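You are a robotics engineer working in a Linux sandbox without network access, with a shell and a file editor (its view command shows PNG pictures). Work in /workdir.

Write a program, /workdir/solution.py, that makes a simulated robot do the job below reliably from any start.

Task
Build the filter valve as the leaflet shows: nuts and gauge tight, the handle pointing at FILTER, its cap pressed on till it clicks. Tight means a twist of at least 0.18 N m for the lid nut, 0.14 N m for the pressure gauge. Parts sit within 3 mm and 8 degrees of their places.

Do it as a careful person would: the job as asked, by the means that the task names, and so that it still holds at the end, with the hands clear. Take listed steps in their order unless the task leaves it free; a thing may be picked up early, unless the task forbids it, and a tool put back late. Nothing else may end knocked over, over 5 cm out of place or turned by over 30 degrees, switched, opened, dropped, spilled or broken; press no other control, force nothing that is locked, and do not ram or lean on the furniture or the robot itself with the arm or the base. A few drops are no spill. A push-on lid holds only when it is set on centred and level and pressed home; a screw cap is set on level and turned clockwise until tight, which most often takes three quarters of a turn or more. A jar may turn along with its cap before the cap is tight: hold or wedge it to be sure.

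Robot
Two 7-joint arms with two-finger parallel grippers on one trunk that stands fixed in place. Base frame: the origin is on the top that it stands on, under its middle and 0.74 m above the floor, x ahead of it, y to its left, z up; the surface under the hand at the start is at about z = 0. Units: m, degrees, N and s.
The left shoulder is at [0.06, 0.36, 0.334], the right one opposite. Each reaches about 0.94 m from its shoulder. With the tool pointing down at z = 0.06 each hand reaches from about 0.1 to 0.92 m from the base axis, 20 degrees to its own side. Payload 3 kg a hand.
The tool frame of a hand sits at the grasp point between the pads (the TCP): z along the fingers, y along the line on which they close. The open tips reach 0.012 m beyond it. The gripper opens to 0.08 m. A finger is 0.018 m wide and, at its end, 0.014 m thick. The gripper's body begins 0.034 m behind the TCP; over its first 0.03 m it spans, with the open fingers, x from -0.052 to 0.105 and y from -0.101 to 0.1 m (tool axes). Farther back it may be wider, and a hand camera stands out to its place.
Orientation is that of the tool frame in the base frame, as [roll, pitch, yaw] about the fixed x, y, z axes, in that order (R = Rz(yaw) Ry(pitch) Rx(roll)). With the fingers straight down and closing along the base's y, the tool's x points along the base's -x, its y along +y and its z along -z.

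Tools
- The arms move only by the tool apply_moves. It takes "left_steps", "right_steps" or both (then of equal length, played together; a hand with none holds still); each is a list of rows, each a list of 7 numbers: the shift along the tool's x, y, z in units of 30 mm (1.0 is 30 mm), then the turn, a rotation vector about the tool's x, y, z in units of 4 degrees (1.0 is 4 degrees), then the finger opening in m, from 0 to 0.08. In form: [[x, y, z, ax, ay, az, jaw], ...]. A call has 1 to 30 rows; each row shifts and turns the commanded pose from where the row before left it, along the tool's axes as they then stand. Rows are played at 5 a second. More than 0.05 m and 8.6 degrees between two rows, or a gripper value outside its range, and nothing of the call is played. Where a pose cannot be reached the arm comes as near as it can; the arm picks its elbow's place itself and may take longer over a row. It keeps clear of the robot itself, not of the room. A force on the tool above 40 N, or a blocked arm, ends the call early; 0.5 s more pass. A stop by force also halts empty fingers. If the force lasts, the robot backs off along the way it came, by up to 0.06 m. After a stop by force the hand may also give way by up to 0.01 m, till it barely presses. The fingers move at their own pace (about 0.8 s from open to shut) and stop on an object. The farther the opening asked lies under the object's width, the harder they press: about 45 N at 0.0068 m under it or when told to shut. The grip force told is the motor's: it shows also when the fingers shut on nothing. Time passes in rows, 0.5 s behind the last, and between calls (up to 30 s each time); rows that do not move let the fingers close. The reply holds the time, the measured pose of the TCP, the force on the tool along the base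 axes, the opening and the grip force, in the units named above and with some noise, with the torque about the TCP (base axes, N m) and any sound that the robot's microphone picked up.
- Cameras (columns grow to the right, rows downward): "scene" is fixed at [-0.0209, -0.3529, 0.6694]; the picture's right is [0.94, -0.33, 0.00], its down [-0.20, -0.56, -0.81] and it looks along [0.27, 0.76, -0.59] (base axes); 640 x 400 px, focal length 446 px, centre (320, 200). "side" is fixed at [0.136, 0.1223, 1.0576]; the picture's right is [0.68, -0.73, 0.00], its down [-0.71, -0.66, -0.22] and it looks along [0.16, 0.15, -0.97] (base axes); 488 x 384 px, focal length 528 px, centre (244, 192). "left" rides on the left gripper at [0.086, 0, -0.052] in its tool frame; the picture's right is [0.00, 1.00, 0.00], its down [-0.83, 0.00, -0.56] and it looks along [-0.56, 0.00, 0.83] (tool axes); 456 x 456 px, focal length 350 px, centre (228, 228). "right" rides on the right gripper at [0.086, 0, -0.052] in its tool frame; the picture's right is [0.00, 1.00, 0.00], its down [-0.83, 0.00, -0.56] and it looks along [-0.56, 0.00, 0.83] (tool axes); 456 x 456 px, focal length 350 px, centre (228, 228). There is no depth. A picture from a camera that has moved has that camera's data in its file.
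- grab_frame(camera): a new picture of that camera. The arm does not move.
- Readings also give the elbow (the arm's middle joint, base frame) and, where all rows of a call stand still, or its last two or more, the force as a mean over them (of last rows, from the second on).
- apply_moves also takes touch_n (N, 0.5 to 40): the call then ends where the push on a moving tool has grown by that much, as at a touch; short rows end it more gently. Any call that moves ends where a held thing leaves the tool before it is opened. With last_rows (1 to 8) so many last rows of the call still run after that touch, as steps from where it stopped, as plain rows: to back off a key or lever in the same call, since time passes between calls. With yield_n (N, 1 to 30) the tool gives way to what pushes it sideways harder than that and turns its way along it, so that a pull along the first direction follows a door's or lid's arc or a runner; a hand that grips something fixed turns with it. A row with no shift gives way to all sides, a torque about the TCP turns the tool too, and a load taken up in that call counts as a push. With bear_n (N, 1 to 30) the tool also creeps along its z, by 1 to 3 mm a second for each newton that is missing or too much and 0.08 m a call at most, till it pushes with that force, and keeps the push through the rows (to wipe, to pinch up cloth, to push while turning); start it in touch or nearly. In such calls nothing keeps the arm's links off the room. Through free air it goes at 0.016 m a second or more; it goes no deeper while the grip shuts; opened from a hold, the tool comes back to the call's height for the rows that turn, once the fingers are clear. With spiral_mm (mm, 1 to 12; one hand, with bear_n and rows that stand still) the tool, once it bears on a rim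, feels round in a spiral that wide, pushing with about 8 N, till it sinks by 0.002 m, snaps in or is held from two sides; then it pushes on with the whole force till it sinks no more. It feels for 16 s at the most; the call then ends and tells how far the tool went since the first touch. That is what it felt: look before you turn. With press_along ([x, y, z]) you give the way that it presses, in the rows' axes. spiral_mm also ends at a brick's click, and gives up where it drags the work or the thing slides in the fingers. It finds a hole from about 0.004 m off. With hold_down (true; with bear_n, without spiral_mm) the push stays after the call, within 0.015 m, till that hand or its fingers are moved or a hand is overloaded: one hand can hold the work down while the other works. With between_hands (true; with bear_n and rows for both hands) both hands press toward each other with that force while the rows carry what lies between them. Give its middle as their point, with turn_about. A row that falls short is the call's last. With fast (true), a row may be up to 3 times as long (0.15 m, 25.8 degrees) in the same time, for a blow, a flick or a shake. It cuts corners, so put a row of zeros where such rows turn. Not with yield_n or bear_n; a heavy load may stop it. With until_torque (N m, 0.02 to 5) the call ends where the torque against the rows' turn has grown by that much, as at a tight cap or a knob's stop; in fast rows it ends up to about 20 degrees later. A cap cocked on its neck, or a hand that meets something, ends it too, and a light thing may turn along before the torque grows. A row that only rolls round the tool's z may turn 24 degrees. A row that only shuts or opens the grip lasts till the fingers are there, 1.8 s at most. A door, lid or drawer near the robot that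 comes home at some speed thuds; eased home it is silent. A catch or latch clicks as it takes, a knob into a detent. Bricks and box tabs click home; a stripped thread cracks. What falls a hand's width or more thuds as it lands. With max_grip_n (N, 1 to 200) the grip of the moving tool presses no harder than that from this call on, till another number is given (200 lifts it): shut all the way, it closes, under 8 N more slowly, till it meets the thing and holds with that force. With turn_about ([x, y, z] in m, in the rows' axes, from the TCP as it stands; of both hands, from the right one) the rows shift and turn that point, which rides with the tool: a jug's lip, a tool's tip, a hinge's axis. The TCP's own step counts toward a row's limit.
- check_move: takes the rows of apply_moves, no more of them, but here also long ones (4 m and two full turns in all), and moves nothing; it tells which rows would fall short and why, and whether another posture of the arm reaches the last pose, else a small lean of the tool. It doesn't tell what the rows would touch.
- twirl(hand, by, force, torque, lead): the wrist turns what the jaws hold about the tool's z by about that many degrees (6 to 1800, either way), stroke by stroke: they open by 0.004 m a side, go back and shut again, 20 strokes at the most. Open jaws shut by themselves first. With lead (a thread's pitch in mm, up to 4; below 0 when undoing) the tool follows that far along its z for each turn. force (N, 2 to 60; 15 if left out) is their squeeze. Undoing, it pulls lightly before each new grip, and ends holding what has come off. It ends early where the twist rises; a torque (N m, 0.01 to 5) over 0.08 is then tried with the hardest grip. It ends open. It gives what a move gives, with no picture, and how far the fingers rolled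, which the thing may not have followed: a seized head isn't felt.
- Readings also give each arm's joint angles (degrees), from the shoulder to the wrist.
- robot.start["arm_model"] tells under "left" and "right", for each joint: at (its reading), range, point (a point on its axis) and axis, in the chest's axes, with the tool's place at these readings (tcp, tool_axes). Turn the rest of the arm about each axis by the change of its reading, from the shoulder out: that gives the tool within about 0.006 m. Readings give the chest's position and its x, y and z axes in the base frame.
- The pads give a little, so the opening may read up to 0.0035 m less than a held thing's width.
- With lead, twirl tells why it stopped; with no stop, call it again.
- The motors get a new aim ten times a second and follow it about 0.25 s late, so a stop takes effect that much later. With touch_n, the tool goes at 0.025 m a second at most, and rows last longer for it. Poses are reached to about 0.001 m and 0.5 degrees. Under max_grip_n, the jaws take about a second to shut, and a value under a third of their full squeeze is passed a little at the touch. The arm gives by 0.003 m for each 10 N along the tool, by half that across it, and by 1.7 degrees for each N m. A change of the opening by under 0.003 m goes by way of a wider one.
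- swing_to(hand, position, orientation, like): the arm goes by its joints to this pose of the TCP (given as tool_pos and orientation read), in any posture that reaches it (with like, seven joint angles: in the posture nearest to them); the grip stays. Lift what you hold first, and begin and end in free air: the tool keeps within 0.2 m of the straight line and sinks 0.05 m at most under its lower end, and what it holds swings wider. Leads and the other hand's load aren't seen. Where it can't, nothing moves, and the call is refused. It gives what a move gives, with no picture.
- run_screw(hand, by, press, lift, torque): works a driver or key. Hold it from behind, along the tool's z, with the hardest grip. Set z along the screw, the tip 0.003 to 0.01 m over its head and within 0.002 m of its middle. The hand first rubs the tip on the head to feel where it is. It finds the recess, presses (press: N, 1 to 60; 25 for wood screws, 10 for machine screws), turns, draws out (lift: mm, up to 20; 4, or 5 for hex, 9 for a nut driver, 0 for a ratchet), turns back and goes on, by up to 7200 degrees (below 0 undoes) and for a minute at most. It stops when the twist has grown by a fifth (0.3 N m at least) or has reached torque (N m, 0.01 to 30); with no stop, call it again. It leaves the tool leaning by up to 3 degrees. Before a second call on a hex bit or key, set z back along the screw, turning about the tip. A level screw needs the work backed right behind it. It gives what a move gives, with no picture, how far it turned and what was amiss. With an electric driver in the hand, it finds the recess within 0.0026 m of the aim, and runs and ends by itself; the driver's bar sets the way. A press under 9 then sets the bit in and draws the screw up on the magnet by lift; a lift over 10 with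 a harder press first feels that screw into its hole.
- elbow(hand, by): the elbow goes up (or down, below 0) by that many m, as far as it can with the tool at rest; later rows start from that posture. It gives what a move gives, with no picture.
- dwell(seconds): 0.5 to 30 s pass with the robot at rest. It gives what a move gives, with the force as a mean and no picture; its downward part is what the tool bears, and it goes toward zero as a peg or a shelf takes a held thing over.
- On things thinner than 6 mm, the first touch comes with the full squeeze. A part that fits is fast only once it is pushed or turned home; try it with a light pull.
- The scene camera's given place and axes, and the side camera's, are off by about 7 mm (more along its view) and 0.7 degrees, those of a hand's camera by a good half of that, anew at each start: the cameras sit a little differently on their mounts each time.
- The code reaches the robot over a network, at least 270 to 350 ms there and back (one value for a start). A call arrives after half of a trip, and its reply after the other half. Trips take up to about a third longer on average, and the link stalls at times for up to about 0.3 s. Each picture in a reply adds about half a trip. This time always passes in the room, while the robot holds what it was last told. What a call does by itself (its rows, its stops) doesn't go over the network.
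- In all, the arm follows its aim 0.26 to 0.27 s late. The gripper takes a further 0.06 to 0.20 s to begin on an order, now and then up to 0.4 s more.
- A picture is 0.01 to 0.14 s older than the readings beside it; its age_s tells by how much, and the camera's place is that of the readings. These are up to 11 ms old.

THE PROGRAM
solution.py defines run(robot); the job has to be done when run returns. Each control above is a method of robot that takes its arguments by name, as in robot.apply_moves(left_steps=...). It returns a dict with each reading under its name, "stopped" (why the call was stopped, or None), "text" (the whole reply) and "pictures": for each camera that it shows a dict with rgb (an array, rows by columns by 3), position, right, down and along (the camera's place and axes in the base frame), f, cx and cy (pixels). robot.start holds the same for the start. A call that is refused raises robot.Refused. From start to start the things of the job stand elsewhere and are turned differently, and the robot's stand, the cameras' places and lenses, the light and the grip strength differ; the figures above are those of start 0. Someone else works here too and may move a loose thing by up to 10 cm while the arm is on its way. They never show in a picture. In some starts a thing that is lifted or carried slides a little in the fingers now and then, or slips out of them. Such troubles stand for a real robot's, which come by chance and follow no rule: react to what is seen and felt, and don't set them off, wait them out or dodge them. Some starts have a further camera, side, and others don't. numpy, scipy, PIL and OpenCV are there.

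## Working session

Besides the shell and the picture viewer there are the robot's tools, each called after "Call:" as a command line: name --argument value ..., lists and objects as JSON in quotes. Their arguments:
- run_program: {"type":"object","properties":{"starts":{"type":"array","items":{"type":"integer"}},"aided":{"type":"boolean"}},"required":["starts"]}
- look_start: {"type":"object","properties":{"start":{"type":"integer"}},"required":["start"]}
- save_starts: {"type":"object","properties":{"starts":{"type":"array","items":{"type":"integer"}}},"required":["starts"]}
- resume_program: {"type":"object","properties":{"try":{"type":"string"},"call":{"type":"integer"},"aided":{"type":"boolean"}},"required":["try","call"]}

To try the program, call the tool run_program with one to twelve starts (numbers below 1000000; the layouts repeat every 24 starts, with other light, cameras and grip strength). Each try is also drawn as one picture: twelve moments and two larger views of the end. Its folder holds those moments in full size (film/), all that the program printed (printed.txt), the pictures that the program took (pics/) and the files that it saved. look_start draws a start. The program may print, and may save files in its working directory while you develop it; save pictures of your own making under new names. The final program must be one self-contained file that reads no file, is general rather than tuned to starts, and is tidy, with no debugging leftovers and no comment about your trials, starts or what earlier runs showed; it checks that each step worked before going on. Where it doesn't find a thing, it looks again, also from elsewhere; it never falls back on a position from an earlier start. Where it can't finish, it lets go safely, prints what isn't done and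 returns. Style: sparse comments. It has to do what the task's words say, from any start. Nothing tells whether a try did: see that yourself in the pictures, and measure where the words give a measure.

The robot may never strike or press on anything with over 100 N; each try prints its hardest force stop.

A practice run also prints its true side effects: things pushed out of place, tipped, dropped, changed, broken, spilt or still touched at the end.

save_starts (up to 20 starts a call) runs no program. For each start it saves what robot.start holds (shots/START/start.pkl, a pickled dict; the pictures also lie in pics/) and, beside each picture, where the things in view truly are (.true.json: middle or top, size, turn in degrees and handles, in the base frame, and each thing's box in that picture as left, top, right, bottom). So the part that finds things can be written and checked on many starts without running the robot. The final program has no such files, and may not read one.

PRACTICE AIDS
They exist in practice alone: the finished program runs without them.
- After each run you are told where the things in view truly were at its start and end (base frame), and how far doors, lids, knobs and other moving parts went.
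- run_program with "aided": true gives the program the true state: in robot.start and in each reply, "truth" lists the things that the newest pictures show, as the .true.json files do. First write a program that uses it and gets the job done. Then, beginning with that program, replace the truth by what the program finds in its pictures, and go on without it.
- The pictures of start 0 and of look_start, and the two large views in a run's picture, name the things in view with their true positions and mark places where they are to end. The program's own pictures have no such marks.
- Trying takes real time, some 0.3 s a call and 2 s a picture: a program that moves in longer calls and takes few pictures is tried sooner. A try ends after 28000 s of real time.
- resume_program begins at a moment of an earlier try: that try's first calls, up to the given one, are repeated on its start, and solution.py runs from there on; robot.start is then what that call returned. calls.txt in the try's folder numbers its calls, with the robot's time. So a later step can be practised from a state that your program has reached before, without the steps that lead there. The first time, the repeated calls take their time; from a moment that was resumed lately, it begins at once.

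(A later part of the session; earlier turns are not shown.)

```bash
cd /workdir; cat src/60_job.py; cat dev/devjob.py; cat dev/kfake.py
```

```text
# ---------------------------------------------------------------- the job

AXIS, STEM_TOP, STUD_TOP = (0, 0), 149.5, 82
# name: kind, heights at which it has to enter, height where the hand leaves it, height where it ends (mm)
STACK = {"gasket": ("gasket", [66], 44, 44), "rotor": ("rotor", [66], 49, 49),
         "lower seat": ("seat", [STEM_TOP - 5], 108, 73), "spring": ("spring", [STEM_TOP - 5], 108, 81),
         "upper seat": ("seat", [STEM_TOP - 5], 108, 100), "lid": ("lid", [104, 76], 60, 60),
         "collar": ("collar", [STEM_TOP - 5], 116, 116), "handle": ("handle", [STEM_TOP - 5], 124, 124)}
# name: kind, place, top of its stud, height where it ends (mm), torque to tighten it to (N m)
THREADS = {**{f"nut {k + 1}": ("nut", stud, STUD_TOP, 74, 0.3) for k, stud in enumerate(STUDS)},
           "gauge": ("gauge", POST, 68.5, 61.5, 0.25)}
# Where the right hand can hold the body: place and width (mm), and what is tightened meanwhile.
HOLDS = {"post": ((*POST, 50), 21.6, ("nut 3", "nut 4")), "port": ((0, 85, 31), 49, ("nut 1", "nut 2", "gauge"))}
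PITCH, SWEEP, TRIES = 1.25, 90, 6


class Job(Handler):
    def __init__(self, robot):
        super().__init__(robot)
        self.steadied = None

    def reach(self, places, arm=None):
        return np.linalg.norm((places - (arm or self.arm).kin.shoulder)[..., :2], axis=-1)

    def park_helper(self):
        helper = self.helper
        if self.steadied:
            helper.grip(min(helper.gap + PLAY, 0.08))
            self.steadied = None
            helper.draw_back(0.06)
        if abs(helper.q - PARKED).max() > 25 and not helper.travel(PARKED):
            raise OutOfReach("the right arm cannot be parked")

    def begin(self):
        for arm in (self.arm, self.helper):
            p = arm.aim[0]
            arm.move([min(p[0], 0.5), p[1], max(p[2], 0.36)], step=0.04, ease=False, jaw=0.08)
        self.park_helper()
        self.survey()

    # ------------------------------------------------------------ moving and holding the body

    def body_grips(self):
        """Ways to grip the body, as tool poses in its frame, and their width: by the rim, or by the lid's tower."""
        if "lid" in self.fitted:
            return [(np.array([0, 0, 0.119]), R) for R in tool_axes(ALL_YAWS[::2])], 0.049
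        return [(0.0575 * unit(side) + [0, 0, 0.066], tool_axes(side + way)) for side in (0, 90, 180, 270)
                for way in (90, -90)], 0.005

    def body_ways(self, places, yaws, lifts):
        """Clear ways for the body to the roomiest and nearest of the given poses, as lists of its poses."""
        body, foot = self.body, self.body.shape.footprint
        outline = places[:, None] + foot @ turn(2, yaws).transpose(0, 2, 1)
        room = self.room.clearance(outline + [0, 0, 0.004], [body]).min(1)
        above = self.room.clearance(places[:, None] + 0.18 * unit(ALL_YAWS[::3]) + [0, 0, 0.122], self.room.parts).min(1)
        cost = (3 * np.clip(1 - room / 0.05, 0, 1) ** 2 + np.clip(1 - above / 0.03, 0, 2) ** 2
                + 2 * np.linalg.norm(places - body.p, axis=1) + abs(wrap(yaws - body.yaw)) / 400)
        ways, base = [], self.arm.kin.shoulder * [1, 1, 0]
        for k in [k for k in np.argsort(cost) if room[k] > 0.012 and above[k] > 0.004][:60]:
            short = wrap(yaws[k] - body.yaw)
            for spin in [short] + [short - 360 * np.sign(short)] * int(abs(short) > 120):
                share = np.linspace(0, 1, int(max(np.linalg.norm(places[k] - body.p) / 0.015, abs(spin) / 7)) + 2)
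                swept = wrap(heading(places[k] - base) - heading(body.p - base))
                radii = self.reach(body.p) + share * (self.reach(places[k]) - self.reach(body.p))
                middles = base + radii[:, None] * unit(heading(body.p - base) + share * swept)
                axes = turn(2, body.yaw + share * spin)
                for lift in lifts:
                    gaps = self.room.clearance(middles[:, None] + foot @ axes.transpose(0, 2, 1) + [0, 0, lift], [body])
                    if gaps.min() > min(0.007, gaps[0].min() - 0.001):
                        ways.append((list(zip(middles + [0, 0, lift], axes)), cost[k] + 10 * lift))
                        break
            if len(ways) >= 5:
                break
        return ways

    def move_body(self, places, yaws):
        """Carry the body to one of the given poses; while its lid is loose it is only slid."""
        arm, body = self.arm, self.body
        self.park_helper()
        loose_lid = "lid" in self.fitted and sum(kind == "nut" for kind, _ in self.fitted.values()) < 3
        grips, width = self.body_grips()
        options, ways = [], {}
        for way, cost in self.body_ways(places, yaws, (0.0,) if loose_lid else (0.008, 0.024, 0.04)):
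            for at, axes in grips:
                onward = [way[int(k)] for k in np.linspace(0, len(way) - 1, 6).round()]
                poses = (descent(body.p + body.R @ at, body.R @ axes, 0.05) + [(p + R @ at, R @ axes) for p, R in onward])
                options.append((poses, cost))
                ways[id(poses)] = way, at, axes
        if not options:
            raise OutOfReach("no free place for the valve")
        way, at, axes = ways[id(arm.approach(options, width + PLAY, skip=[body]))]
        arm.grip(0.08)
        self.measure_body(arm.shot())
        p, R = body.p + body.R @ at, body.R @ axes
        arm.move(p + [0, 0, 0.03], R, jaw=width + PLAY + 0.004)
        if arm.line(p, step=0.005, touch_n=5):
            raise Trouble("the fingers met something")
        arm.grip(0.0)
        note("gripped the body", arm.gap * 1000, "goal", way[-1][0], heading(way[-1][1][:, 0]))
        if not -0.004 < arm.gap - width < 0.003:
            raise Trouble("the fingers did not close on the body as they should")
        self.carry(body, -axes.T @ at, axes.T)
        arm.move(p + [0, 0, way[0][0][2]], step=0.006)
        note("lifted", arm.read("ft_force"), arm.read("moment"))
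        if arm.play([(p + R @ at, R @ axes, 0.0) for p, R in way + way[-1:]]):
            raise Trouble("the valve was stopped on its way")
        self.put_down()
        arm.grip(0.08)
        self.measure_body(arm.shot())

    def free_places(self, nearest, farthest=0.6):
        places = self.room.grid[::2, ::2].reshape(-1, 3)
        return places[(self.reach(places) > nearest) & (self.reach(places) < farthest) & (places[:, 0] > 0.22)]

    def make_room(self):
        """Shift the body if it stands too near the arm, or too near something tall for the hand to turn the nuts."""
        body = self.body
        cramped = "lid" in self.fitted and not all(self.arm.plans(self.turning_options(name), 0.036)
                                                   for name in THREADS if name != "gauge")
        if cramped or self.reach(body.p) < 0.29:
            places = self.free_places(max(0.37, min(self.reach(body.p) + 0.02, 0.4)) if cramped else 0.33)
            places = places[np.linalg.norm(places - body.p, axis=1) < 0.2]
            turns = (0, -20, 20, -40, 40)
            self.move_body(np.repeat(places, len(turns), 0), body.yaw + np.tile(turns, len(places)))

    def steady(self, name):
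        """Have the right hand hold the body, after setting it where both arms reach it."""
        if self.steadied == name:
            return
        self.park_helper()
        helper, body, (at, width, _) = self.helper, self.body, HOLDS[name]

        def suits(places, yaws, slack):
            toward = helper.kin.shoulder - places
            askew = wrap(yaws + heading(at) - np.degrees(np.arctan2(toward[..., 1], toward[..., 0])))
            return ((abs(askew) < 16 + 400 * slack) & (self.reach(places) > 0.395 - slack)
                    & (abs(self.reach(places, helper) - 0.58) < 0.13 + slack))

        if not suits(body.p, body.yaw, 0.02):
            places = self.free_places(0.36)
            places, yaws = np.repeat(places, 24, 0), np.tile(np.arange(0, 360, 15), len(places))
            self.move_body(*(a[suits(places, yaws, 0.0)] for a in (places, yaws)))
        options = [(descent(body.at(*at), tool_axes(body.yaw + heading(at), lean), 0.06), abs(lean - 28) / 10)
                   for lean in (10, 16, 20, 24, 28, 32, 36)]
        p, R = helper.approach(options, (width + 16) / 1000)[1]
        helper.grip((width + 16) / 1000)
        self.steadied = name
        helper.move(p - 0.03 * R[:, 2])
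        if helper.line(p, step=0.005, touch_n=5):
            raise Trouble("the right hand met something")
        helper.grip(0.0, 25)
        note("steadied", helper.gap * 1000, helper.read("ft_force"), helper.q)
        if not -0.004 < helper.gap - width / 1000 < 0.003:
            raise BodyMoved("the right hand did not close on the body as it should")

    # ------------------------------------------------------------ the steps

    def stack(self, name):
        """Fit a part on the valve's axis."""
        kind, gates, left_at, ends_at = STACK[name]
        if name in self.fitted:
            return
        if not self.held:
            self.take(kind)
        R = self.bring(AXIS, 1000 * self.body.shape.height, left_at)
        self.insert(AXIS, R, gates, left_at, left_at == ends_at)
        shot = self.stand_off(max(1000 * self.body.shape.height, ends_at + 1000 * SHAPES[kind].height) + 25)
        self.record(name, kind, (*AXIS, ends_at))
        self.measure_body(shot)
        self.seen_height(shot, kind, (*AXIS, ends_at))

    def turning_options(self, name):
        kind, spot, _, seat, _ = THREADS[name]
        p = self.body.at(*spot, seat + GRASPS[kind][1])
        return [(stroke_poses(p, R, 0.03, SWEEP), 0.0) for R in tool_axes(ALL_YAWS)]

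    def stroke(self, p, R, torque, force=25):
        """One clockwise stroke with the part gripped; tells whether it met the torque."""
        stopped = self.arm.play([(p, R @ turn(2, angle), 0.0) for angle in range(15, SWEEP + 1, 15)],
                                until_torque=torque, max_grip_n=force)
        note("  stroke", rotvec(R.T @ self.arm.pose[1])[2], self.arm.read("ft_force"), self.arm.read("moment"), self.arm.gap * 1000, str(stopped))
        return bool(stopped)

    def regrip(self, p, R, width, force=25):
        """Open, turn back to the start of a stroke and close again."""
        angle, opening = rotvec(R.T @ self.arm.aim[1])[2], width / 1000 + 0.008
        back = [(p, R @ turn(2, a), opening) for a in np.linspace(angle, 0, int(abs(angle) / 23) + 2)]
        if self.arm.play(back + [(p, R, opening), (p, R, 0.0)], max_grip_n=force):
            raise Trouble("the fingers met something")

    def start_thread(self, name):
        """Set a nut or the gauge on its stud and screw it most of the way down."""
        kind, spot, top, seat, _ = THREADS[name]
        if name in self.fitted:
            return
        if not self.held:
            self.take(kind)
        R = self.bring(spot, top, seat, SWEEP)
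        R = self.insert(spot, R, [top], top - 3.2)
        rest = self.foot_height()
        p, R = self.body.at(*spot, rest + GRASPS[kind][1]), tool_axes(heading(R[:, 0]))
        self.regrip(p, R, GRASPS[kind][0])
        strokes = int((rest - seat - 0.9) / PITCH * 360 / SWEEP)
        for count in range(strokes):
            if count:
                p = p - [0, 0, PITCH * SWEEP / 360e3]
                self.regrip(p, R, GRASPS[kind][0])
            if self.stroke(p, R, 0.09):
                break
        shot = self.stand_off(STEM_TOP - 15)
        self.record(name, kind, (*spot, seat + 1))
        self.measure_body(shot)
        height, quality = self.seen_height(shot, kind, (*spot, seat + 1))

    def tighten(self, name):
        kind, spot, _, seat, torque = THREADS[name]
        arm, (width, height, _, _) = self.arm, GRASPS[kind]
        self.steady(next(hold for hold in HOLDS if name in HOLDS[hold][2]))
        R = arm.approach(self.turning_options(name), width / 1000 + PLAY, skip=[])[0][1]
        arm.grip(0.08)
        self.measure_body(arm.shot())
        p = self.body.at(*spot, seat + height + 0.5)
        arm.move(p + [0, 0, 0.025], jaw=width / 1000 + PLAY)
        if arm.line(p - (arm.pose[0] - arm.aim[0]) * [1, 1, 0], step=0.005, touch_n=5):
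            raise Trouble("the fingers met something")
        p = arm.aim[0]
        arm.grip(0.0, 25)
        for _ in range(24):
            if self.stroke(p, R, 0.1):
                break
            self.regrip(p, R, width)
        else:
            raise Trouble(f"the {kind} does not come tight")
        self.final_turn(p, R, name)
        self.record(name, kind, (*spot, seat))
        shot = self.stand_off(STEM_TOP - 15)
        self.measure_body(shot)
        self.seen_height(shot, kind, (*spot, seat))

    def final_turn(self, p, R, name):
        kind, spot, _, seat, torque = THREADS[name]
        arm = self.arm
        self.regrip(p, R, GRASPS[kind][0], 200)
        for angle in range(4, 61, 4):
            arm.play([(p, R @ turn(2, angle), 0.0)] * 4)
            note("  tighten", angle, rotvec(R.T @ arm.pose[1])[2], arm.read("ft_force"), arm.read("moment"), arm.gap * 1000, arm.read("gripper_force"))
            if abs(arm.read("moment")[2]) > 0.42:
                break

    def press_cap(self):
        if not self.held:
            self.take("cap")
        arm = self.arm
        R = self.bring(AXIS, STEM_TOP, 142)
        self.lower(AXIS, R, [STEM_TOP], 139, 4)
        p = arm.aim[0]
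        for k in range(1, 14):
            stopped = arm.play([(p - [0, 0, k / 1000], R, 0.0)] * 3, max_grip_n=200)
            note("  press", k, self.foot_height(), arm.read("ft_force"), str(stopped))
            if arm.read("ft_force")[2] > 30:
                break
        shot = self.stand_off(190)
        self.seen_height(shot, "cap", (*AXIS, 142))

    # ------------------------------------------------------------ running the steps

    def back_out(self):
        """After a mishap: draw the hand clear, and notice whether the part is still in it."""
        arm, part = self.arm, self.held
        arm.aim = arm.pose
        arm.play([(*arm.aim, arm.jaw)] * 3)
        lost = part and arm.gap < (0.003 if part is self.body else GRASPS[part.kind][0] / 1000 - 0.005)
        if part is self.body and not lost:
            return self.put_down()
        if lost:
            self.held, arm.load = None, np.zeros((0, 3))
        if not self.held:
            arm.grip(min(arm.gap + PLAY, 0.08))
        p, R = arm.aim
        near = self.body and np.linalg.norm((p - self.body.p)[:2]) < 0.13
        clear = (self.body.shape.height if near else 0.05) + 0.02 + (self.hold[0][2] if self.held else 0.012)
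        if p[2] < clear:
            arm.line(p - min(clear - p[2], 0.12) * R[:, 2], step=0.005)
        if not self.held:
            arm.grip(0.08)
        if lost and part is self.body:
            part.p, part.R = (p + R @ self.hold[0]) * [1, 1, 0], turn(2, heading((R @ self.hold[1])[:, 0]))
            self.room.parts.append(part)
            self.find_body()
        elif lost:
            self.find(part.kind, p, part.p)

    def recover(self, trouble, attempt):
        self.back_out()
        self.park_helper()
        if self.held and (attempt % 2 or isinstance(trouble, BodyMoved)):
            self.set_aside()
        if isinstance(trouble, BodyMoved):
            self.find_body()

    def attempt(self, step, *names):
        trouble = None
        for attempt in range(TRIES):
            try:
                if trouble:
                    self.recover(trouble, attempt - 1)
                return step(*names)
            except Missing:
                raise
            except Trouble as new:
                note("TROUBLE", step.__name__, *names, str(new))
                trouble = new
        raise trouble

    def steps(self):
        nuts = [name for name in THREADS if name != "gauge"]
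        return ([("finding the parts", self.begin), ("placing the body", self.make_room)]
                + [(name, self.stack, name) for name in list(STACK)[:6]] + [("placing the body", self.make_room)]
                + [(name, self.start_thread, name) for name in nuts]
                + [(f"tightening {name}", self.tighten, name) for name in nuts[::-1]]
                + [("gauge", self.start_thread, "gauge"), ("tightening the gauge", self.tighten, "gauge"),
                   ("letting go of the body", self.park_helper)]
                + [(name, self.stack, name) for name in ("collar", "handle")] + [("cap", self.press_cap)])


def note(*things):
    pass
import sys, time, pickle, numpy as np
import sol
from sol import *
LOG=open('log.txt','w',buffering=1); T0=time.time(); SHOTS=[]; CTX={}
def fmt(v):
    if isinstance(v,np.ndarray): return '['+' '.join(fmt(float(x)) for x in v.ravel())+']'
    if isinstance(v,(float,np.floating)): return '%.4f'%v if abs(v)<1 and CTX.get('fine') else '%.3g'%v if abs(v)<1 else '%.1f'%v
    if isinstance(v,str): return v[:110]
    return str(v)
def note(*a):
    r=CTX.get('robot'); print('#%d/%d'%(r.n,len(SHOTS)-1) if r else '',*map(fmt,a),file=LOG)
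sol.note=note
class Spy:
    def __init__(s,robot): s.r=robot; s.n=0; s.truth=robot.start.get('truth'); s.start=robot.start; s.Refused=robot.Refused; CTX['robot']=s; s.calls=open('spy.txt','w',buffering=1); s.gap=.08
    def __getattr__(s,name):
        def f(**k):
            t=time.time()
            try: r=getattr(s.r,name)(**k)
            except s.r.Refused as e: print('REFUSED',name,e,k if name=='swing_to' else '',file=s.calls); note('refused',name,str(e)); raise
            s.n+=1
            if r.get('truth'): s.truth=r['truth']
            s.gap=r.get('left_finger_gap',s.gap)
            if name=='grab_frame':
                p=dict(r['pictures'][k['camera']]); p.update(tag=str(s.n)+' '+sys._getframe(2).f_code.co_name,held=getattr(CTX['job'].held,'kind',None),truth=r.get('truth'),gap=s.gap,mount=CTX['job'].arm.mount.copy() if 'job' in CTX else None); SHOTS.append(p)
            extra={a:b for a,b in r.items() if not a.startswith(('right_','chest','left joints')) and a not in('text','truth','pictures','left_elbow','taken')}
            print(s.n,name,'%.1fs'%(time.time()-t),{a:(len(b) if a.endswith('steps') else b) for a,b in k.items() if a not in('position','orientation','like')},extra,file=s.calls)
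            for a,b in extra.items():
                if not a.startswith(('left_','clock','stopped','every row','right joints')): note('   >>',a,b)
            return r
        return f
def save(): pickle.dump(SHOTS,open('shots.pkl','wb')); note('real time',time.time()-T0)
KIND={'filter valve body':'body','spider gasket':'gasket','valve rotor':'rotor','spring seat':'seat','valve spring':'spring','valve lid':'lid','thrust collar':'collar','valve handle':'handle','lid nut':'nut','stem cap':'cap','pressure gauge':'gauge'}
OFF={'body':9.5,'lid':-3.5,'handle':-27.75}
def true_parts(truth):
    out=[]
    for t in truth:
        if t['name'] in KIND:
            k=KIND[t['name']]; p=Part(k,t['centre'],t['yaw']); p.p=p.at(0,OFF.get(k,0)); p.t=t; out.append(p)
    return out
def show_truth(*kinds):
    job=CTX['job']; T=true_parts(CTX['robot'].truth); b=[p for p in T if p.kind=='body']
    b=b[0] if b else job.body
    note('TRUE body',b.p[:2]*1000,b.yaw,'|',*[f"{p.kind} {fmt((b.R.T@(p.p-b.p)*1000)[:2].round())} z{p.t['foot_top_z'][0]*1000:.0f}-{p.t['foot_top_z'][1]*1000:.0f} y{wrap(p.yaw-b.yaw):.0f} t{p.t['tilt']};" for p in T if p.kind in kinds and np.linalg.norm(p.p-b.p)<.12])
import os,glob
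def checkpoint(name,J):
    r=CTX['robot']; J.arm.robot=J.helper.robot=None
    pickle.dump((J,r.n,r.truth,0),open(f'ck_{name}.pkl','wb')); J.arm.robot=J.helper.robot=r; None
def restore(run,name,robot):
    J,n,truth,sol_=pickle.load(open(f'/workdir/runs/{run}/ck_{name}.pkl','rb'))
    r=Spy(robot); r.n=n; r.truth=robot.start.get('truth') or truth; J.arm.robot=J.helper.robot=r; CTX['job']=J; return J,r
def truth_line():
    """true places of what is on the body"""
    show_truth(*[k for k in COUNTS if k!='body'])
def run_steps(J,r,first=0,last=99):
    import traceback
    try:
        for k,(label,step,*names) in enumerate(J.steps()):
            if k<first or k>last: continue
            note('=====',k,label,J.arm.state['clock'])
            J.attempt(step,*names)
            if r.truth and k: truth_line()
            checkpoint(str(k),J)
        note('DONE',J.arm.state['clock'])
    except Trouble as e: note('GAVE UP',str(e))
    except Exception: print(traceback.format_exc(),file=LOG)
    finally: save()
def start(robot):
    r=Spy(robot); J=Job(r); CTX['job']=J; return J,r
from fake import *
import sys
def make(n,verbose=False):
    r=Fake(n); J=Job(r); A=J.arm; A.state.update(r.st('right',PARK)); J.room.parts=true_parts(layout(n)); J.room.set_heights(true_heights(J.room,n))
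    J.body=b=[p for p in J.room.parts if p.kind=='body'][0]; J.middle=b.p; out=[]; W=[0]
    def play(stops,arm,**k):
        q=arm.q[None]
        for p,R,j in stops: q,ok=arm.kin.follow(q,p,R,1)
        arm.state.update(r.st(arm.hand,q[0])); arm.aim,arm.jaw=stops[-1][:2],stops[-1][2]
        f=sys._getframe(2)
        if not arm.jaw and not arm.was:
            while f.f_code.co_name not in('pick','move_body','steady','start_thread','tighten'): f=f.f_back
            w=f.f_locals.get('width',24.6); arm.shut=w/1000 if w>1 else w
        arm.state[arm.hand+"_finger_gap"]=arm.jaw or arm.shut; arm.was=not arm.jaw
    for a in(A,J.helper): a.shut=0; a.was=False; a.play=lambda s,a=a,**k:play(s,a); a.shot=lambda:None
    J.measure_body=J.check_hold=J.learn_hold=J.final_turn=lambda *a:None; J.seen_height=lambda s,k,at,*a:(at[2],.9); sol.settle=lambda *a:.9
    J.stroke=lambda *a,**k:True
    def lower(spot,R,gates,final,press):
        A.line(J.tool_for(b.at(*spot,final),R),R,ease=False); return bool(press)
    J.lower=lower
    def cap():
        J.take('cap'); R=J.bring(AXIS,STEM_TOP,142); lower(AXIS,R,0,142,1); J.stand_off(190)
    J.press_cap=cap
    sw=r.swing_to; stat=[]
    def swing_to(hand,position,orientation,like):
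        if J.held:
            q=np.linspace(A.q,like,6); p,R=A.kin.tool(q); stat.append((np.degrees(np.arccos((R@A.upward)[:,2].clip(-1,1))).max(),p[:,2].max()))
        return sw(hand,position,orientation,like)
    r.swing_to=swing_to
    def note(*a):
        if a[0]=='gripped the body': out.append('MOVE%s %d'%(a[3][:2].round(2),a[4]))
        if a[0]=='located' and a[-1]>1: out.append('tilt%d'%round(a[-1]))
        if a[0]=='TROUBLE': out.append('!'+a[-1][:28])
    sol.note=note
    return r,J,out,stat
if __name__=='__main__':
  sol.TRIES=2
  for n in map(int,sys.argv[1:]):
    r,J,out,stat=make(n); t0=time.time()
    for label,step,*names in J.steps()[1:]:
        stat.clear(); k=len(out)
        try: J.attempt(step,*names)
        except Trouble as e:
            out.append('FAILED '+label)
            if label in STACK or label=='cap': J.held=None; J.arm.load=np.zeros((0,3)); J.room.parts=[p for p in J.room.parts if p.kind!=label.split()[-1] or p is not J.loose(p.kind)[0]]; label!='cap' and J.record(label,STACK[label][0],(0,0,STACK[label][3]))
            else: break
        if stat: out.append('%s:%d/%d°/%d;'%(label.split()[-1][:3],len(stat),max(s[0] for s in stat),100*max(s[1] for s in stat)))
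    print(n,J.middle[:2].round(2),*out,'swings',r.swings,'%.0fs'%(time.time()-t0),flush=True)
```

View /workdir/start0/pics/000_scene.png

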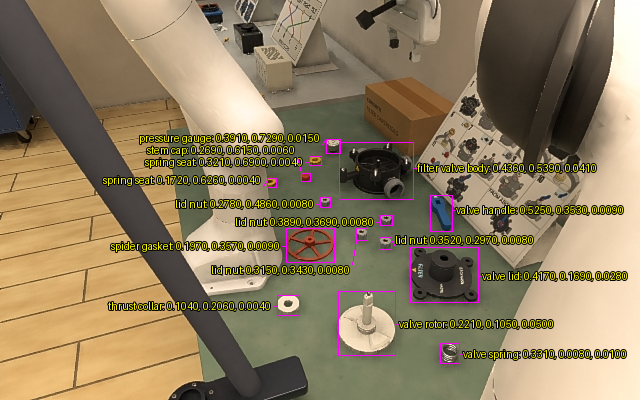

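```bash
cd /workdir; cat dev/fake.py; cat ed.py; cat lg.py; cat tm.py; ls runs | tail -20; ls shots | head -50; ls runs/026_start45
```

```text
import pickle, numpy as np, time
from sol import *
import sol
from truth import layout
KIND={'filter valve body':'body','spider gasket':'gasket','valve rotor':'rotor','spring seat':'seat','valve spring':'spring','valve lid':'lid','thrust collar':'collar','valve handle':'handle','lid nut':'nut','stem cap':'cap','pressure gauge':'gauge'}
OFF={'body':9.5,'lid':-3.5,'handle':-27.75}
def true_parts(truth):
    out=[]
    for t in truth:
        if t['name'] in KIND:
            k=KIND[t['name']]; p=Part(k,t['centre'],t['yaw']); p.p=p.at(0,OFF.get(k,0)); p.t=t; out.append(p)
    return out
class Fake:
    class Refused(Exception): pass
    def __init__(s,n):
        s.start=pickle.load(open(f'/workdir/shots/{n}/start.pkl','rb')); s.kin={h:Kinematics(s.start,h) for h in('left','right')}; s.swings=0
    def st(s,hand,q):
        p,R=s.kin[hand].tool(q)
        return {'stopped':None,f'{hand}_joint angles':list(q),f'{hand}_tool_pos':p,f'{hand}_orientation':Rotation.from_matrix(R).as_euler('xyz',degrees=True)}
    def swing_to(s,hand,position,orientation,like): s.swings+=1; return s.st(hand,np.array(like))
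    def check_move(s,**k): return {'text':'ok'}
PARK=np.array([-50.0, -35, 0, 125, 0, 90, -45])
def true_heights(room,n):
    """leaflet and cartons follow the table's shift"""
    L=layout(n); X,Y=room.grid[...,0],room.grid[...,1]; H=np.zeros(X.shape)
    c=[t for t in L if t['name'] not in KIND and ('leaflet' in t['name'] or 'carton' in t['name'])]
    body=[t for t in L if 'body' in t['name']][0]
    if c:
        t=c[0]; off={'filter valve leaflet':(.008,.375),'carton of backwash hose':(0,-.05),'carton of filter cartridges':(0,.76)}[t['name']]
        dx,dy=t['centre'][0]-off[0],t['centre'][1]-off[1]
    else: dx,dy=.655,0 if body['centre'][1]>.45 else -.3
    H=np.where(abs(Y-dy-.375)<.22,np.clip((X-dx+.09)*1.4,0,.27),0)
    for y,w in((-.05,.17),(.76,.145)): H=np.where((abs(Y-dy-y)<w)&(X>dx-.093),np.clip((X-dx+.09)*1.4,.125,.27),H)
    return H
def sub(path,a,b,n=1):
    s=open(path).read(); assert s.count(a)>=1,(path,a); open(path,'w').write(s.replace(a,b) if n==0 else s.replace(a,b,n))
def between(path,a,b,new):
    s=open(path).read(); i=s.index(a); j=s.index(b,i); open(path,'w').write(s[:i]+new+s[j:])
P,V,F,A,L,H,J=['/workdir/src/'+n for n in('20_parts.py','30_vision.py','35_find.py','40_arm.py','50_look.py','55_hands.py','60_job.py')]
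import sys,re
# lg.py run [from-step] [to-step] [-v]: compact log
f=[a for a in sys.argv[2:] if a[0]!='-']; lo=int(f[0]) if f else 0; hi=int(f[1]) if len(f)>1 else 99; v='-v' in sys.argv
step=0; t=[]; last=None; nref=0
for l in open('/workdir/runs/%s/log.txt'%sys.argv[1]):
    l=l.rstrip(); m=re.search(r'===== (\d+)',l)
    if m: step=int(m.group(1))
    if not lo<=step<=hi or 'stops so far' in l: continue
    if 'refused' in l: nref+=1; continue
    if nref: print('   refused x%d'%nref); nref=0
    if '  tighten' in l:
        w=l.replace('[','').replace(']','').split(); t.append('%s:%s'%(w[2],w[9])); continue
    if t: print('   tq',*t); t=[]
    if not v and (('  down' in l and 'False' in l) or ('  stroke' in l and l.endswith('None'))): continue
    if 'TRUE' in l:
        head,rest=l.split('|'); items=[i.strip() for i in rest.split(';') if i.strip()]
        new=[i for i in items if not last or i.split()[0]+i.split(' z')[1] not in last]; last=[i.split()[0]+i.split(' z')[1] for i in items]; l=head+'| '+'; '.join(new)
    print(l[:200])
import sys,re,collections
for run in sys.argv[1:]:
    agg=collections.defaultdict(lambda:[0,0,0]); clock=0
    for l in open('/workdir/runs/%s/spy.txt'%run):
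        m=re.match(r'(\d+) (\w+) ([\d.]+)s (\{.*?\})',l)
        if not m: continue
        k=m.group(2)+' '+' '.join(x for x in('touch_n','until_torque','bear_n','spiral','max_grip') if x in m.group(4))
        c=re.search(r"'clock': ([\d.]+)",l); dt=0
        if c: dt=float(c.group(1))-clock; clock+=dt
        a=agg[k]; a[0]+=1; a[1]+=float(m.group(3)); a[2]+=dt
    print(run,'total real %.0f'%sum(a[1] for a in agg.values()),'sim',clock)
    for k,a in sorted(agg.items(),key=lambda x:-x[1][1]): print('  %-40s n=%d real %.0f sim %.0f'%(k,*a))
019_start14
020_start14
021_start1
021_start12
021_start20
021_start23
021_start6
021_start8
022_start14
022_start2
022_start5
022_start8
023_start2
024_start2
025_start21
025_start4
026_start21
026_start28
026_start45
026_start52
0
1
10
11
12
13
14
15
16
17
18
19
2
20
21
22
23
3
4
5
6
7
8
9
calls.txt
ck_0.pkl
ck_1.pkl
ck_10.pkl
ck_11.pkl
ck_12.pkl
ck_13.pkl
ck_14.pkl
ck_15.pkl
ck_16.pkl
ck_17.pkl
ck_18.pkl
ck_19.pkl
ck_2.pkl
ck_20.pkl
ck_21.pkl
ck_22.pkl
ck_3.pkl
ck_4.pkl
ck_5.pkl
ck_6.pkl
ck_7.pkl
ck_8.pkl
ck_9.pkl
film
film.png
log.txt
pics
printed.txt
shots.pkl
solution.py
spy.txt
```

```bash
cd /workdir; python tm.py 026_start45; python lg.py 026_start45 8 22 | cut -c1-190 | head -150
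```

```text
026_start45 total real 3815 sim 1954.7
  apply_moves                              n=195 real 1006 sim 418
  apply_moves max_grip                     n=205 real 991 sim 467
  apply_moves until_torque max_grip        n=77 real 778 sim 168
  swing_to                                 n=236 real 501 sim 575
  apply_moves touch_n                      n=115 real 351 sim 299
  grab_frame                               n=96 real 95 sim 0
  apply_moves bear_n spiral                n=2 real 58 sim 23
  check_move                               n=50 real 22 sim 0
  apply_moves bear_n                       n=3 real 13 sim 5
#254/39 ===== 8 placing the body 448.2
#254/39 TRUE body [356.5 678.2] -89.0 | gasket [0 0] z44-61 y144 t0; rotor [0 0] z49-150 y-180 t0; seat [-1.0 1.0] z100-108 y-55 t0; seat [0 0] z73-81 y43 t0; spring [-2.0 -1.0] z81-100 y-13
#254/39 ===== 9 nut 1 448.2
#259/40 located nut [0.369 0.518 0] 0 0.615 moved [0.214 1.3] 0 tilt 0
#262/40 gripped 24.8 [30.2] [0.1 -0.4 0.5]
#263/41 hold nut [0.463 -0.0157 14.9] seen [-0.876 -0.186 0.185] [0 0.3 0] 0.579
#269/42 slid nut [-0.0431 0.0645 0.12] [0 0.2 0] 0.697 0.579
#269/42 body [0.124 -0.0167] -0.117 0.522
#273/42   down 75.8 78.9 [0 0] [0 -0.7 0.1] True
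#301/43 body [0.431 -0.143] -0.0887 0.467
#301/43 seen nut at 75.2 for 75.0 0 0.581
#301/43 TRUE body [356.5 678.2] -89.0 | seat [0 0] z73-81 y42 t0; spring [-1.0 -1.0] z81-100 y-140 t0; nut [59.0 -42.0] z75-91 y26 t0
#301/43 ===== 10 nut 2 550.5
#307/44 located nut [0.46 0.547 0] 0 0.55 moved [-0.253 1.3] 0 tilt 0
#310/44 gripped 24.6 [29.6] [-0.7 0.3 0.7]
#311/45 hold nut [0.263 -0.0157 15.0] seen [-0.308 -0.147 -0.00742] [-0 0.3 0] 0.482
#320/46 slid nut [-0.461 0.0236 0.313] [0 0.2 0] 0.631 0.482
#320/46 body [-0.715 -1.0] -0.0522 0.458
#324/46   down 75.8 79.1 [-0.3 -0] [0 0.3 0.5] True
#354/47 body [-1.2 -1.1] -1.3 0.508
#354/47 seen nut at 75.0 for 75.0 0 0.668
#354/47 TRUE body [355.5 677.0] -90.0 | seat [0 1.0] z100-108 y-56 t0; lid [-0 1.0] z60-116 y-1 t0; nut [-59.0 -40.0] z75-91 y66 t0
#354/47 ===== 11 nut 3 669.8
#360/48 located nut [0.465 0.465 0] 0 0.693 moved [-0.541 0.541] 0 tilt 0
#363/48 gripped 0 [20.8] [0.3 -0.4 0.1]
#363/48 TROUBLE start_thread nut 3 the fingers did not close on the nut as they should
#371/49 located nut [0.466 0.462 0] 0 0 moved [1.0 -3.0] 0 tilt 0
#374/50 looked for nut [([0.419, 0.379], np.float64(0.71)), ([0.397, 0.519], np.float64(0.65))]
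#374/50 TROUBLE start_thread nut 3 the nut had been moved
#381/51 located nut [0.397 0.52 0] 0 0.53 moved [-0.0458 0.603] 0 tilt 0
#384/51 gripped 24.6 [30.0] [-0.6 -0.3 -0.3]
#385/52 hold nut [0.979 -0.0157 14.3] seen [-1.5 -0.12 0.346] [0 0 0] 0.572
#395/53 slid nut [0.814 -0.0282 -0.34] [0 0.8 0] 0.643 0.572
#395/53 body [-0.512 0.558] -0.633 0.563
#398/53   down 79.0 79.3 [-0.3 0.4] [0.5 -1.0 -0.9] True
#430/54 body [-0.174 -0.196] -0.312 0.528
#430/54 seen nut at 74.7 for 75.0 0 0.582
#430/54 TRUE body [355.5 676.8] -91.0 | nut [-45.0 56.0] z75-91 y-5 t0
#430/54 ===== 12 nut 4 831.8
#435/55 located nut [0.419 0.38 0] 0 0.608 moved [-0.266 1.2] 0 tilt 0
#438/55 gripped 24.9 [29.6] [0.1 0.4 -0.7]
#439/56 hold nut [0.0836 -0.0157 15.0] seen [0.0852 -0.129 -0.385] [0 0.4 0] 0.593
#450/57 slid nut [-0.622 0.0138 0.337] [-0 -0.3 -0] 0.683 0.593
#450/57 body [-0.355 0.37] 0.0282 0.512
#454/57   down 75.8 78.6 [0.5 -0.1] [-0.2 -0.8 0] True
#480/58 body [0.289 0.894] -1.2 0.517
#480/58 seen nut at 75.2 for 75.0 0 0.643
#480/58 TRUE body [355.5 676.5] -93.0 | seat [1.0 -1.0] z100-108 y-55 t0; seat [-0 -1.0] z73-81 y43 t0; spring [-1.0 -3.0] z81-100 y-139 t0; lid [-1.0 -0] z60-116 y0 t0; nut [59.0 -41.0] z75
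#480/58 ===== 13 tightening nut 4 944.7
#485/59 body [0.59 -1.1] 0.168 0.465
#488/59 gripped the body 50.1 goal [0.344 0.072 0.04] -45.0
#489/59 lifted [-0.5 0 -11.3] [-0.01 0.01 0]
#493/59 put down 0.502
#497/60 body [0.899 -0.399] -0.204 0.517
   refused x19
#509/60    >> the left forearm leant on something, up to 17 N
#509/60 TROUBLE tighten nut 4 the arm was stopped on its way
#510/60    >> the left forearm leant on something, up to 22 N
#511/60    >> the left forearm leant on something, up to 19 N
#512/60    >> the left forearm leant on something, up to 36 N
#514/60    >> the right forearm leant on something, up to 12 N
#514/60 TROUBLE tighten nut 4 the arm was stopped on its way
#515/60    >> the left forearm leant on something, up to 5 N
#516/60    >> the left forearm leant on something, up to 5 N
#517/60    >> the left forearm leant on something, up to 8 N
#519/60 TROUBLE tighten nut 4 the arm was stopped on its way
   refused x7
#542/60 steadied 21.9 [0.4 -0.1 0] [77.1 23.4 -10.7 160.8 11.0 -26.3 12.7]
#548/61 body [-1.4 -1.5] 0.282 0.437
#560/61   stroke 85.5 [0.7 -0.2 0.4] [0.03 -0.11 -0.02] 24.8 stopped in row 6 (left hand): the torque grew by the amount asked; the commanded pose is now the measured one
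   tq 4:0.02 8:0.04 12:0.13 16:0.19 20:0.09 24:0.2 28:-0.01 32:0.05 36:0 40:0.06 44:0.19 48:0.24 52:0.2 56:0.31 60:0.21
#580/62 body [0.557 1.4] -0.485 0.502
#580/62 seen nut at 74.1 for 74.0 0 0.514
#580/62 TRUE body [341.7 71.7] -45.0 | seat [1.0 -0] z100-108 y-56 t0; seat [0 0] z73-81 y42 t0; spring [-1.0 -2.0] z81-100 y-140 t0; lid [1.0 0] z60-116 y-1 t0; nut [59.0 -41.0] z75-91 y26 
#580/62 ===== 14 tightening nut 3 1179.0
#585/63 body [1.0 -0.939] -0.216 0.449
#591/63   stroke 78.2 [2.2 1.7 -0.6] [0.01 0.06 0.04] 24.9 stopped in row 6 (left hand): the torque grew by the amount asked; the commanded pose is now the measured one
   tq 4:0.05 8:0.06 12:0.07 16:0.11 20:0.09 24:0.02 28:0.05 32:-0.04 36:0.12 40:0.19 44:0.28 48:0.36 52:0.25 56:0.3 60:0.19
#611/64 body [0.461 -0.846] -0.627 0.509
#611/64 seen nut at 74.0 for 74.0 0 0.583
#611/64 TRUE body [343.9 70.5] -47.0 | gasket [0 -0] z44-61 y145 t0; rotor [-0 -1.0] z49-150 y-179 t0; seat [0 -0] z100-108 y-55 t0; seat [0 -0] z73-81 y43 t0; spring [-2.0 -2.0] z81-100 y-1
#611/64 ===== 15 tightening nut 2 1236.3
#621/65 body [0.31 0.387] -0.032 0.586
#624/65 gripped the body 50.0 goal [0.344 0.072 0.008] 150.0
#625/65 lifted [0.2 -0.1 -11.7] [-0.04 -0.04 0.01]
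#628/65 put down 0.2
#632/66 body [0.744 0.476] 0.284 0.584
#642/66 steadied 48.8 [1.8 -0.3 0.2] [-17.1 45.2 54.4 143.9 -135.8 25.6 94.9]
#648/67 body [-0.117 -0.65] -0.114 0.538
#656/67   stroke 72.5 [-0.4 -1.0 -0.6] [-0.02 -0.01 0.02] 24.6 stopped in row 6 (left hand): the torque grew by the amount asked; the commanded pose is now the measured one
   tq 4:0.05 8:0.03 12:0.01 16:0.02 20:0.12 24:0.16 28:0.13 32:0.26 36:0.19 40:0.35 44:0.33 48:0.29 52:0.31 56:0.21 60:0.1
#676/68 body [-0.14 0.0834] -0.183 0.521
#676/68 seen nut at 73.8 for 74.0 0 0.535
#676/68 TRUE body [346.2 71.8] 150.0 | gasket [0 -0] z44-61 y144 t0; rotor [0 -0] z49-150 y-180 t0; seat [0 -0] z100-108 y-56 t0; seat [0 -0] z73-81 y42 t0; spring [-1.0 -1.0] z81-100 y-140 
#676/68 ===== 16 tightening nut 1 1370.6
#681/69 body [2.1 -0.89] 0.254 0.521
#691/69   stroke 86.4 [-0.6 -1.4 0.3] [0.01 0.18 -0.02] 24.1 stopped in row 6 (left hand): the torque grew by the amount asked; the commanded pose is now the measured one
   tq 4:0.03 8:0.09 12:0.04 16:0.05 20:-0.06 24:0.07 28:0.13 32:0.07 36:0.34 40:0.25 44:0.37 48:0.25 52:0.24 56:0.25 60:0.16
#711/70 body [-0.477 -0.704] -0.308 0.471
#711/70 seen nut at 74.0 for 74.0 0 0.659
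#711/70 TRUE body [346.1 70.9] 149.0 | seat [1.0 -1.0] z100-108 y-55 t0; seat [0 -0] z73-81 y43 t0; spring [-1.0 -2.0] z81-100 y-139 t0; lid [0 0] z60-116 y0 t0; nut [59.0 -41.0] z74-90 y6 t
#711/70 ===== 17 gauge 1439.0
#718/71 located gauge [0.522 0.695 0] 0 0.862 moved [1.1 0.851] 0 tilt 0
#721/71 gripped 41.1 [29.8] [0.1 -0.8 0]
#722/72 hold gauge [0.544 2.57e-15 25.4] seen [0.482 0.205 0.00175] [-0 0.3 -0] 0.565
#733/73 slid gauge [0.943 0.348 -0.451] [0 -0.6 -0] 0.604 0.565
#733/73 body [-0.69 -0.672] -0.17 0.613
#736/73   down 65.5 67.2 [0.2 0.6] [0.2 0.1 0.3] True
#737/73   bore {'bear_n': 8, 'yield_n': 2} 0 67.2 67.1 [0.148 -0.0946] [-0.2 0.1 -0.2] [-2.5 1.8 8.3]
#738/73    >> the left tool went since the first touch [0.0003, -0.0023, -0.0001]
#738/73   bore {'bear_n': 8, 'spiral_mm': 3} 0 67.1 67.0 [0.244 -2.3] [0.3 -0 0.4] [0.1 -0.6 -0.2]
#738/73 TROUBLE start_thread gauge the gauge did not go into its place
#751/74 slid gauge [0.442 -0.146 -0.312] [0 -0.6 -0] 0.756 0.565
#751/74 body [-0.929 -1.8] -0.871 0.615
#752/74   down 72.5 69.6 [-5.3 1.7] [-0.1 -0.6 0.5] True
#753/74   bore {'bear_n': 8, 'yield_n': 2} 0 69.6 69.5 [-0.38 0.128] [0.3 0.9 0.1] [0.2 0.2 5.3]
#754/74    >> the left tool went since the first touch [0.0034, 0.0003, -0.0001]
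#754/74   bore {'bear_n': 8, 'spiral_mm': 3} 0 69.5 69.2 [3.8 0.0901] [0 0 -0.3] [-2.1 3.7 9.8]
#754/74 TROUBLE start_thread gauge the gauge did not go into its place
#762/74 put down 0.467
#768/75 located gauge [0.445 0.288 0] -60.3 0.456 moved [-1.3 0.383] 0 tilt 0
#771/75 gripped 40.9 [29.7] [-0.1 -0.7 -0.2]
#772/76 hold gauge [0.621 -0.0367 26.3] seen [1.6 -0.261 -0.236] [0 1.1 0] 0.505
#779/77 slid gauge [-0.293 -0.0439 0.178] [-0 -0.1 -0] 0.561 0.505
#779/77 body [0.256 2.6] -2.5 0.568
#783/77   down 62.3 66.4 [-0.2 -0] [1.2 0.1 0.8] True
#807/77   stroke 70.8 [-0.2 0.9 -0.3] [-0.03 -0.02 -0.04] 41.0 stopped in row 6 (left hand): the torque grew by the amount asked; the commanded pose is now the measured one
#811/78 body [-3.8 1.6] -1.8 0.564
#811/78 seen gauge at 62.5 for 62.5 0 0.619
#811/78 TRUE body [342.4 72.3] 144.0 | gasket [0 0] z44-61 y145 t0; rotor [-1.0 -0] z49-150 y-179 t0; gauge [0 -102.0] z62-92 y77 t0
#811/78 ===== 18 tightening the gauge 1662.3
#821/78 steadied 48.9 [0.8 0.1 -0.6] [-20.3 49.5 59.1 146.6 -133.1 34.4 96.3]
#825/79 body [0.494 -1.0] -0.00645 0.492
#829/79   stroke 0.8 [-0.8 -0.1 1.9] [-0.02 0.01 0] 41.0 stopped in row 2 (left hand): the torque grew by the amount asked; the commanded pose is now the measured one
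   tq 4:0.18 8:0.2 12:0.23 16:0.61
#838/80 body [-0.434 -0.221] -0.298 0.569
#838/80 seen gauge at 61.7 for 61.5 0 0.794
#838/80 TRUE body [342.4 71.3] 144.0 | gasket [1.0 -0] z44-61 y144 t0; rotor [-0 -1.0] z49-150 y-180 t0; seat [1.0 -0] z73-81 y42 t0; spring [-1.0 -3.0] z81-100 y-140 t0; nut [59.0 -42.0] z7
#838/80 ===== 19 letting go of the body 1710.9
#846/80 TRUE body [342.4 71.3] 144.0 | 
#846/80 ===== 20 collar 1730.1
#851/81 located collar [0.529 0.459 0] 0 0.676 moved [0.0701 0.768] 0 tilt 0
#854/81 gripped 40.8 [30.0] [0.5 0.1 1.2]
#855/82 hold collar [0.372 5.42e-16 12.5] seen [-0.0216 -0.128 -0.364] [0 -0.5 -0] 0.684
#865/83 slid collar [-0.449 0.00692 0.414] [0 0 0] 0.607 0.684
#865/83 body [0.948 1.2] 0.0603 0.587
#870/83 TROUBLE stack collar the collar met nothing where it should rest
#876/84 slid collar [0.0843 0.0433 -0.1] [0 0.2 0] 0.587 0.684
#876/84 body [-0.122 -0.146] -0.0304 0.591
#881/84   down 113.0 115.9 [-0 -0.6] [0.5 0.8 0.7] True
```

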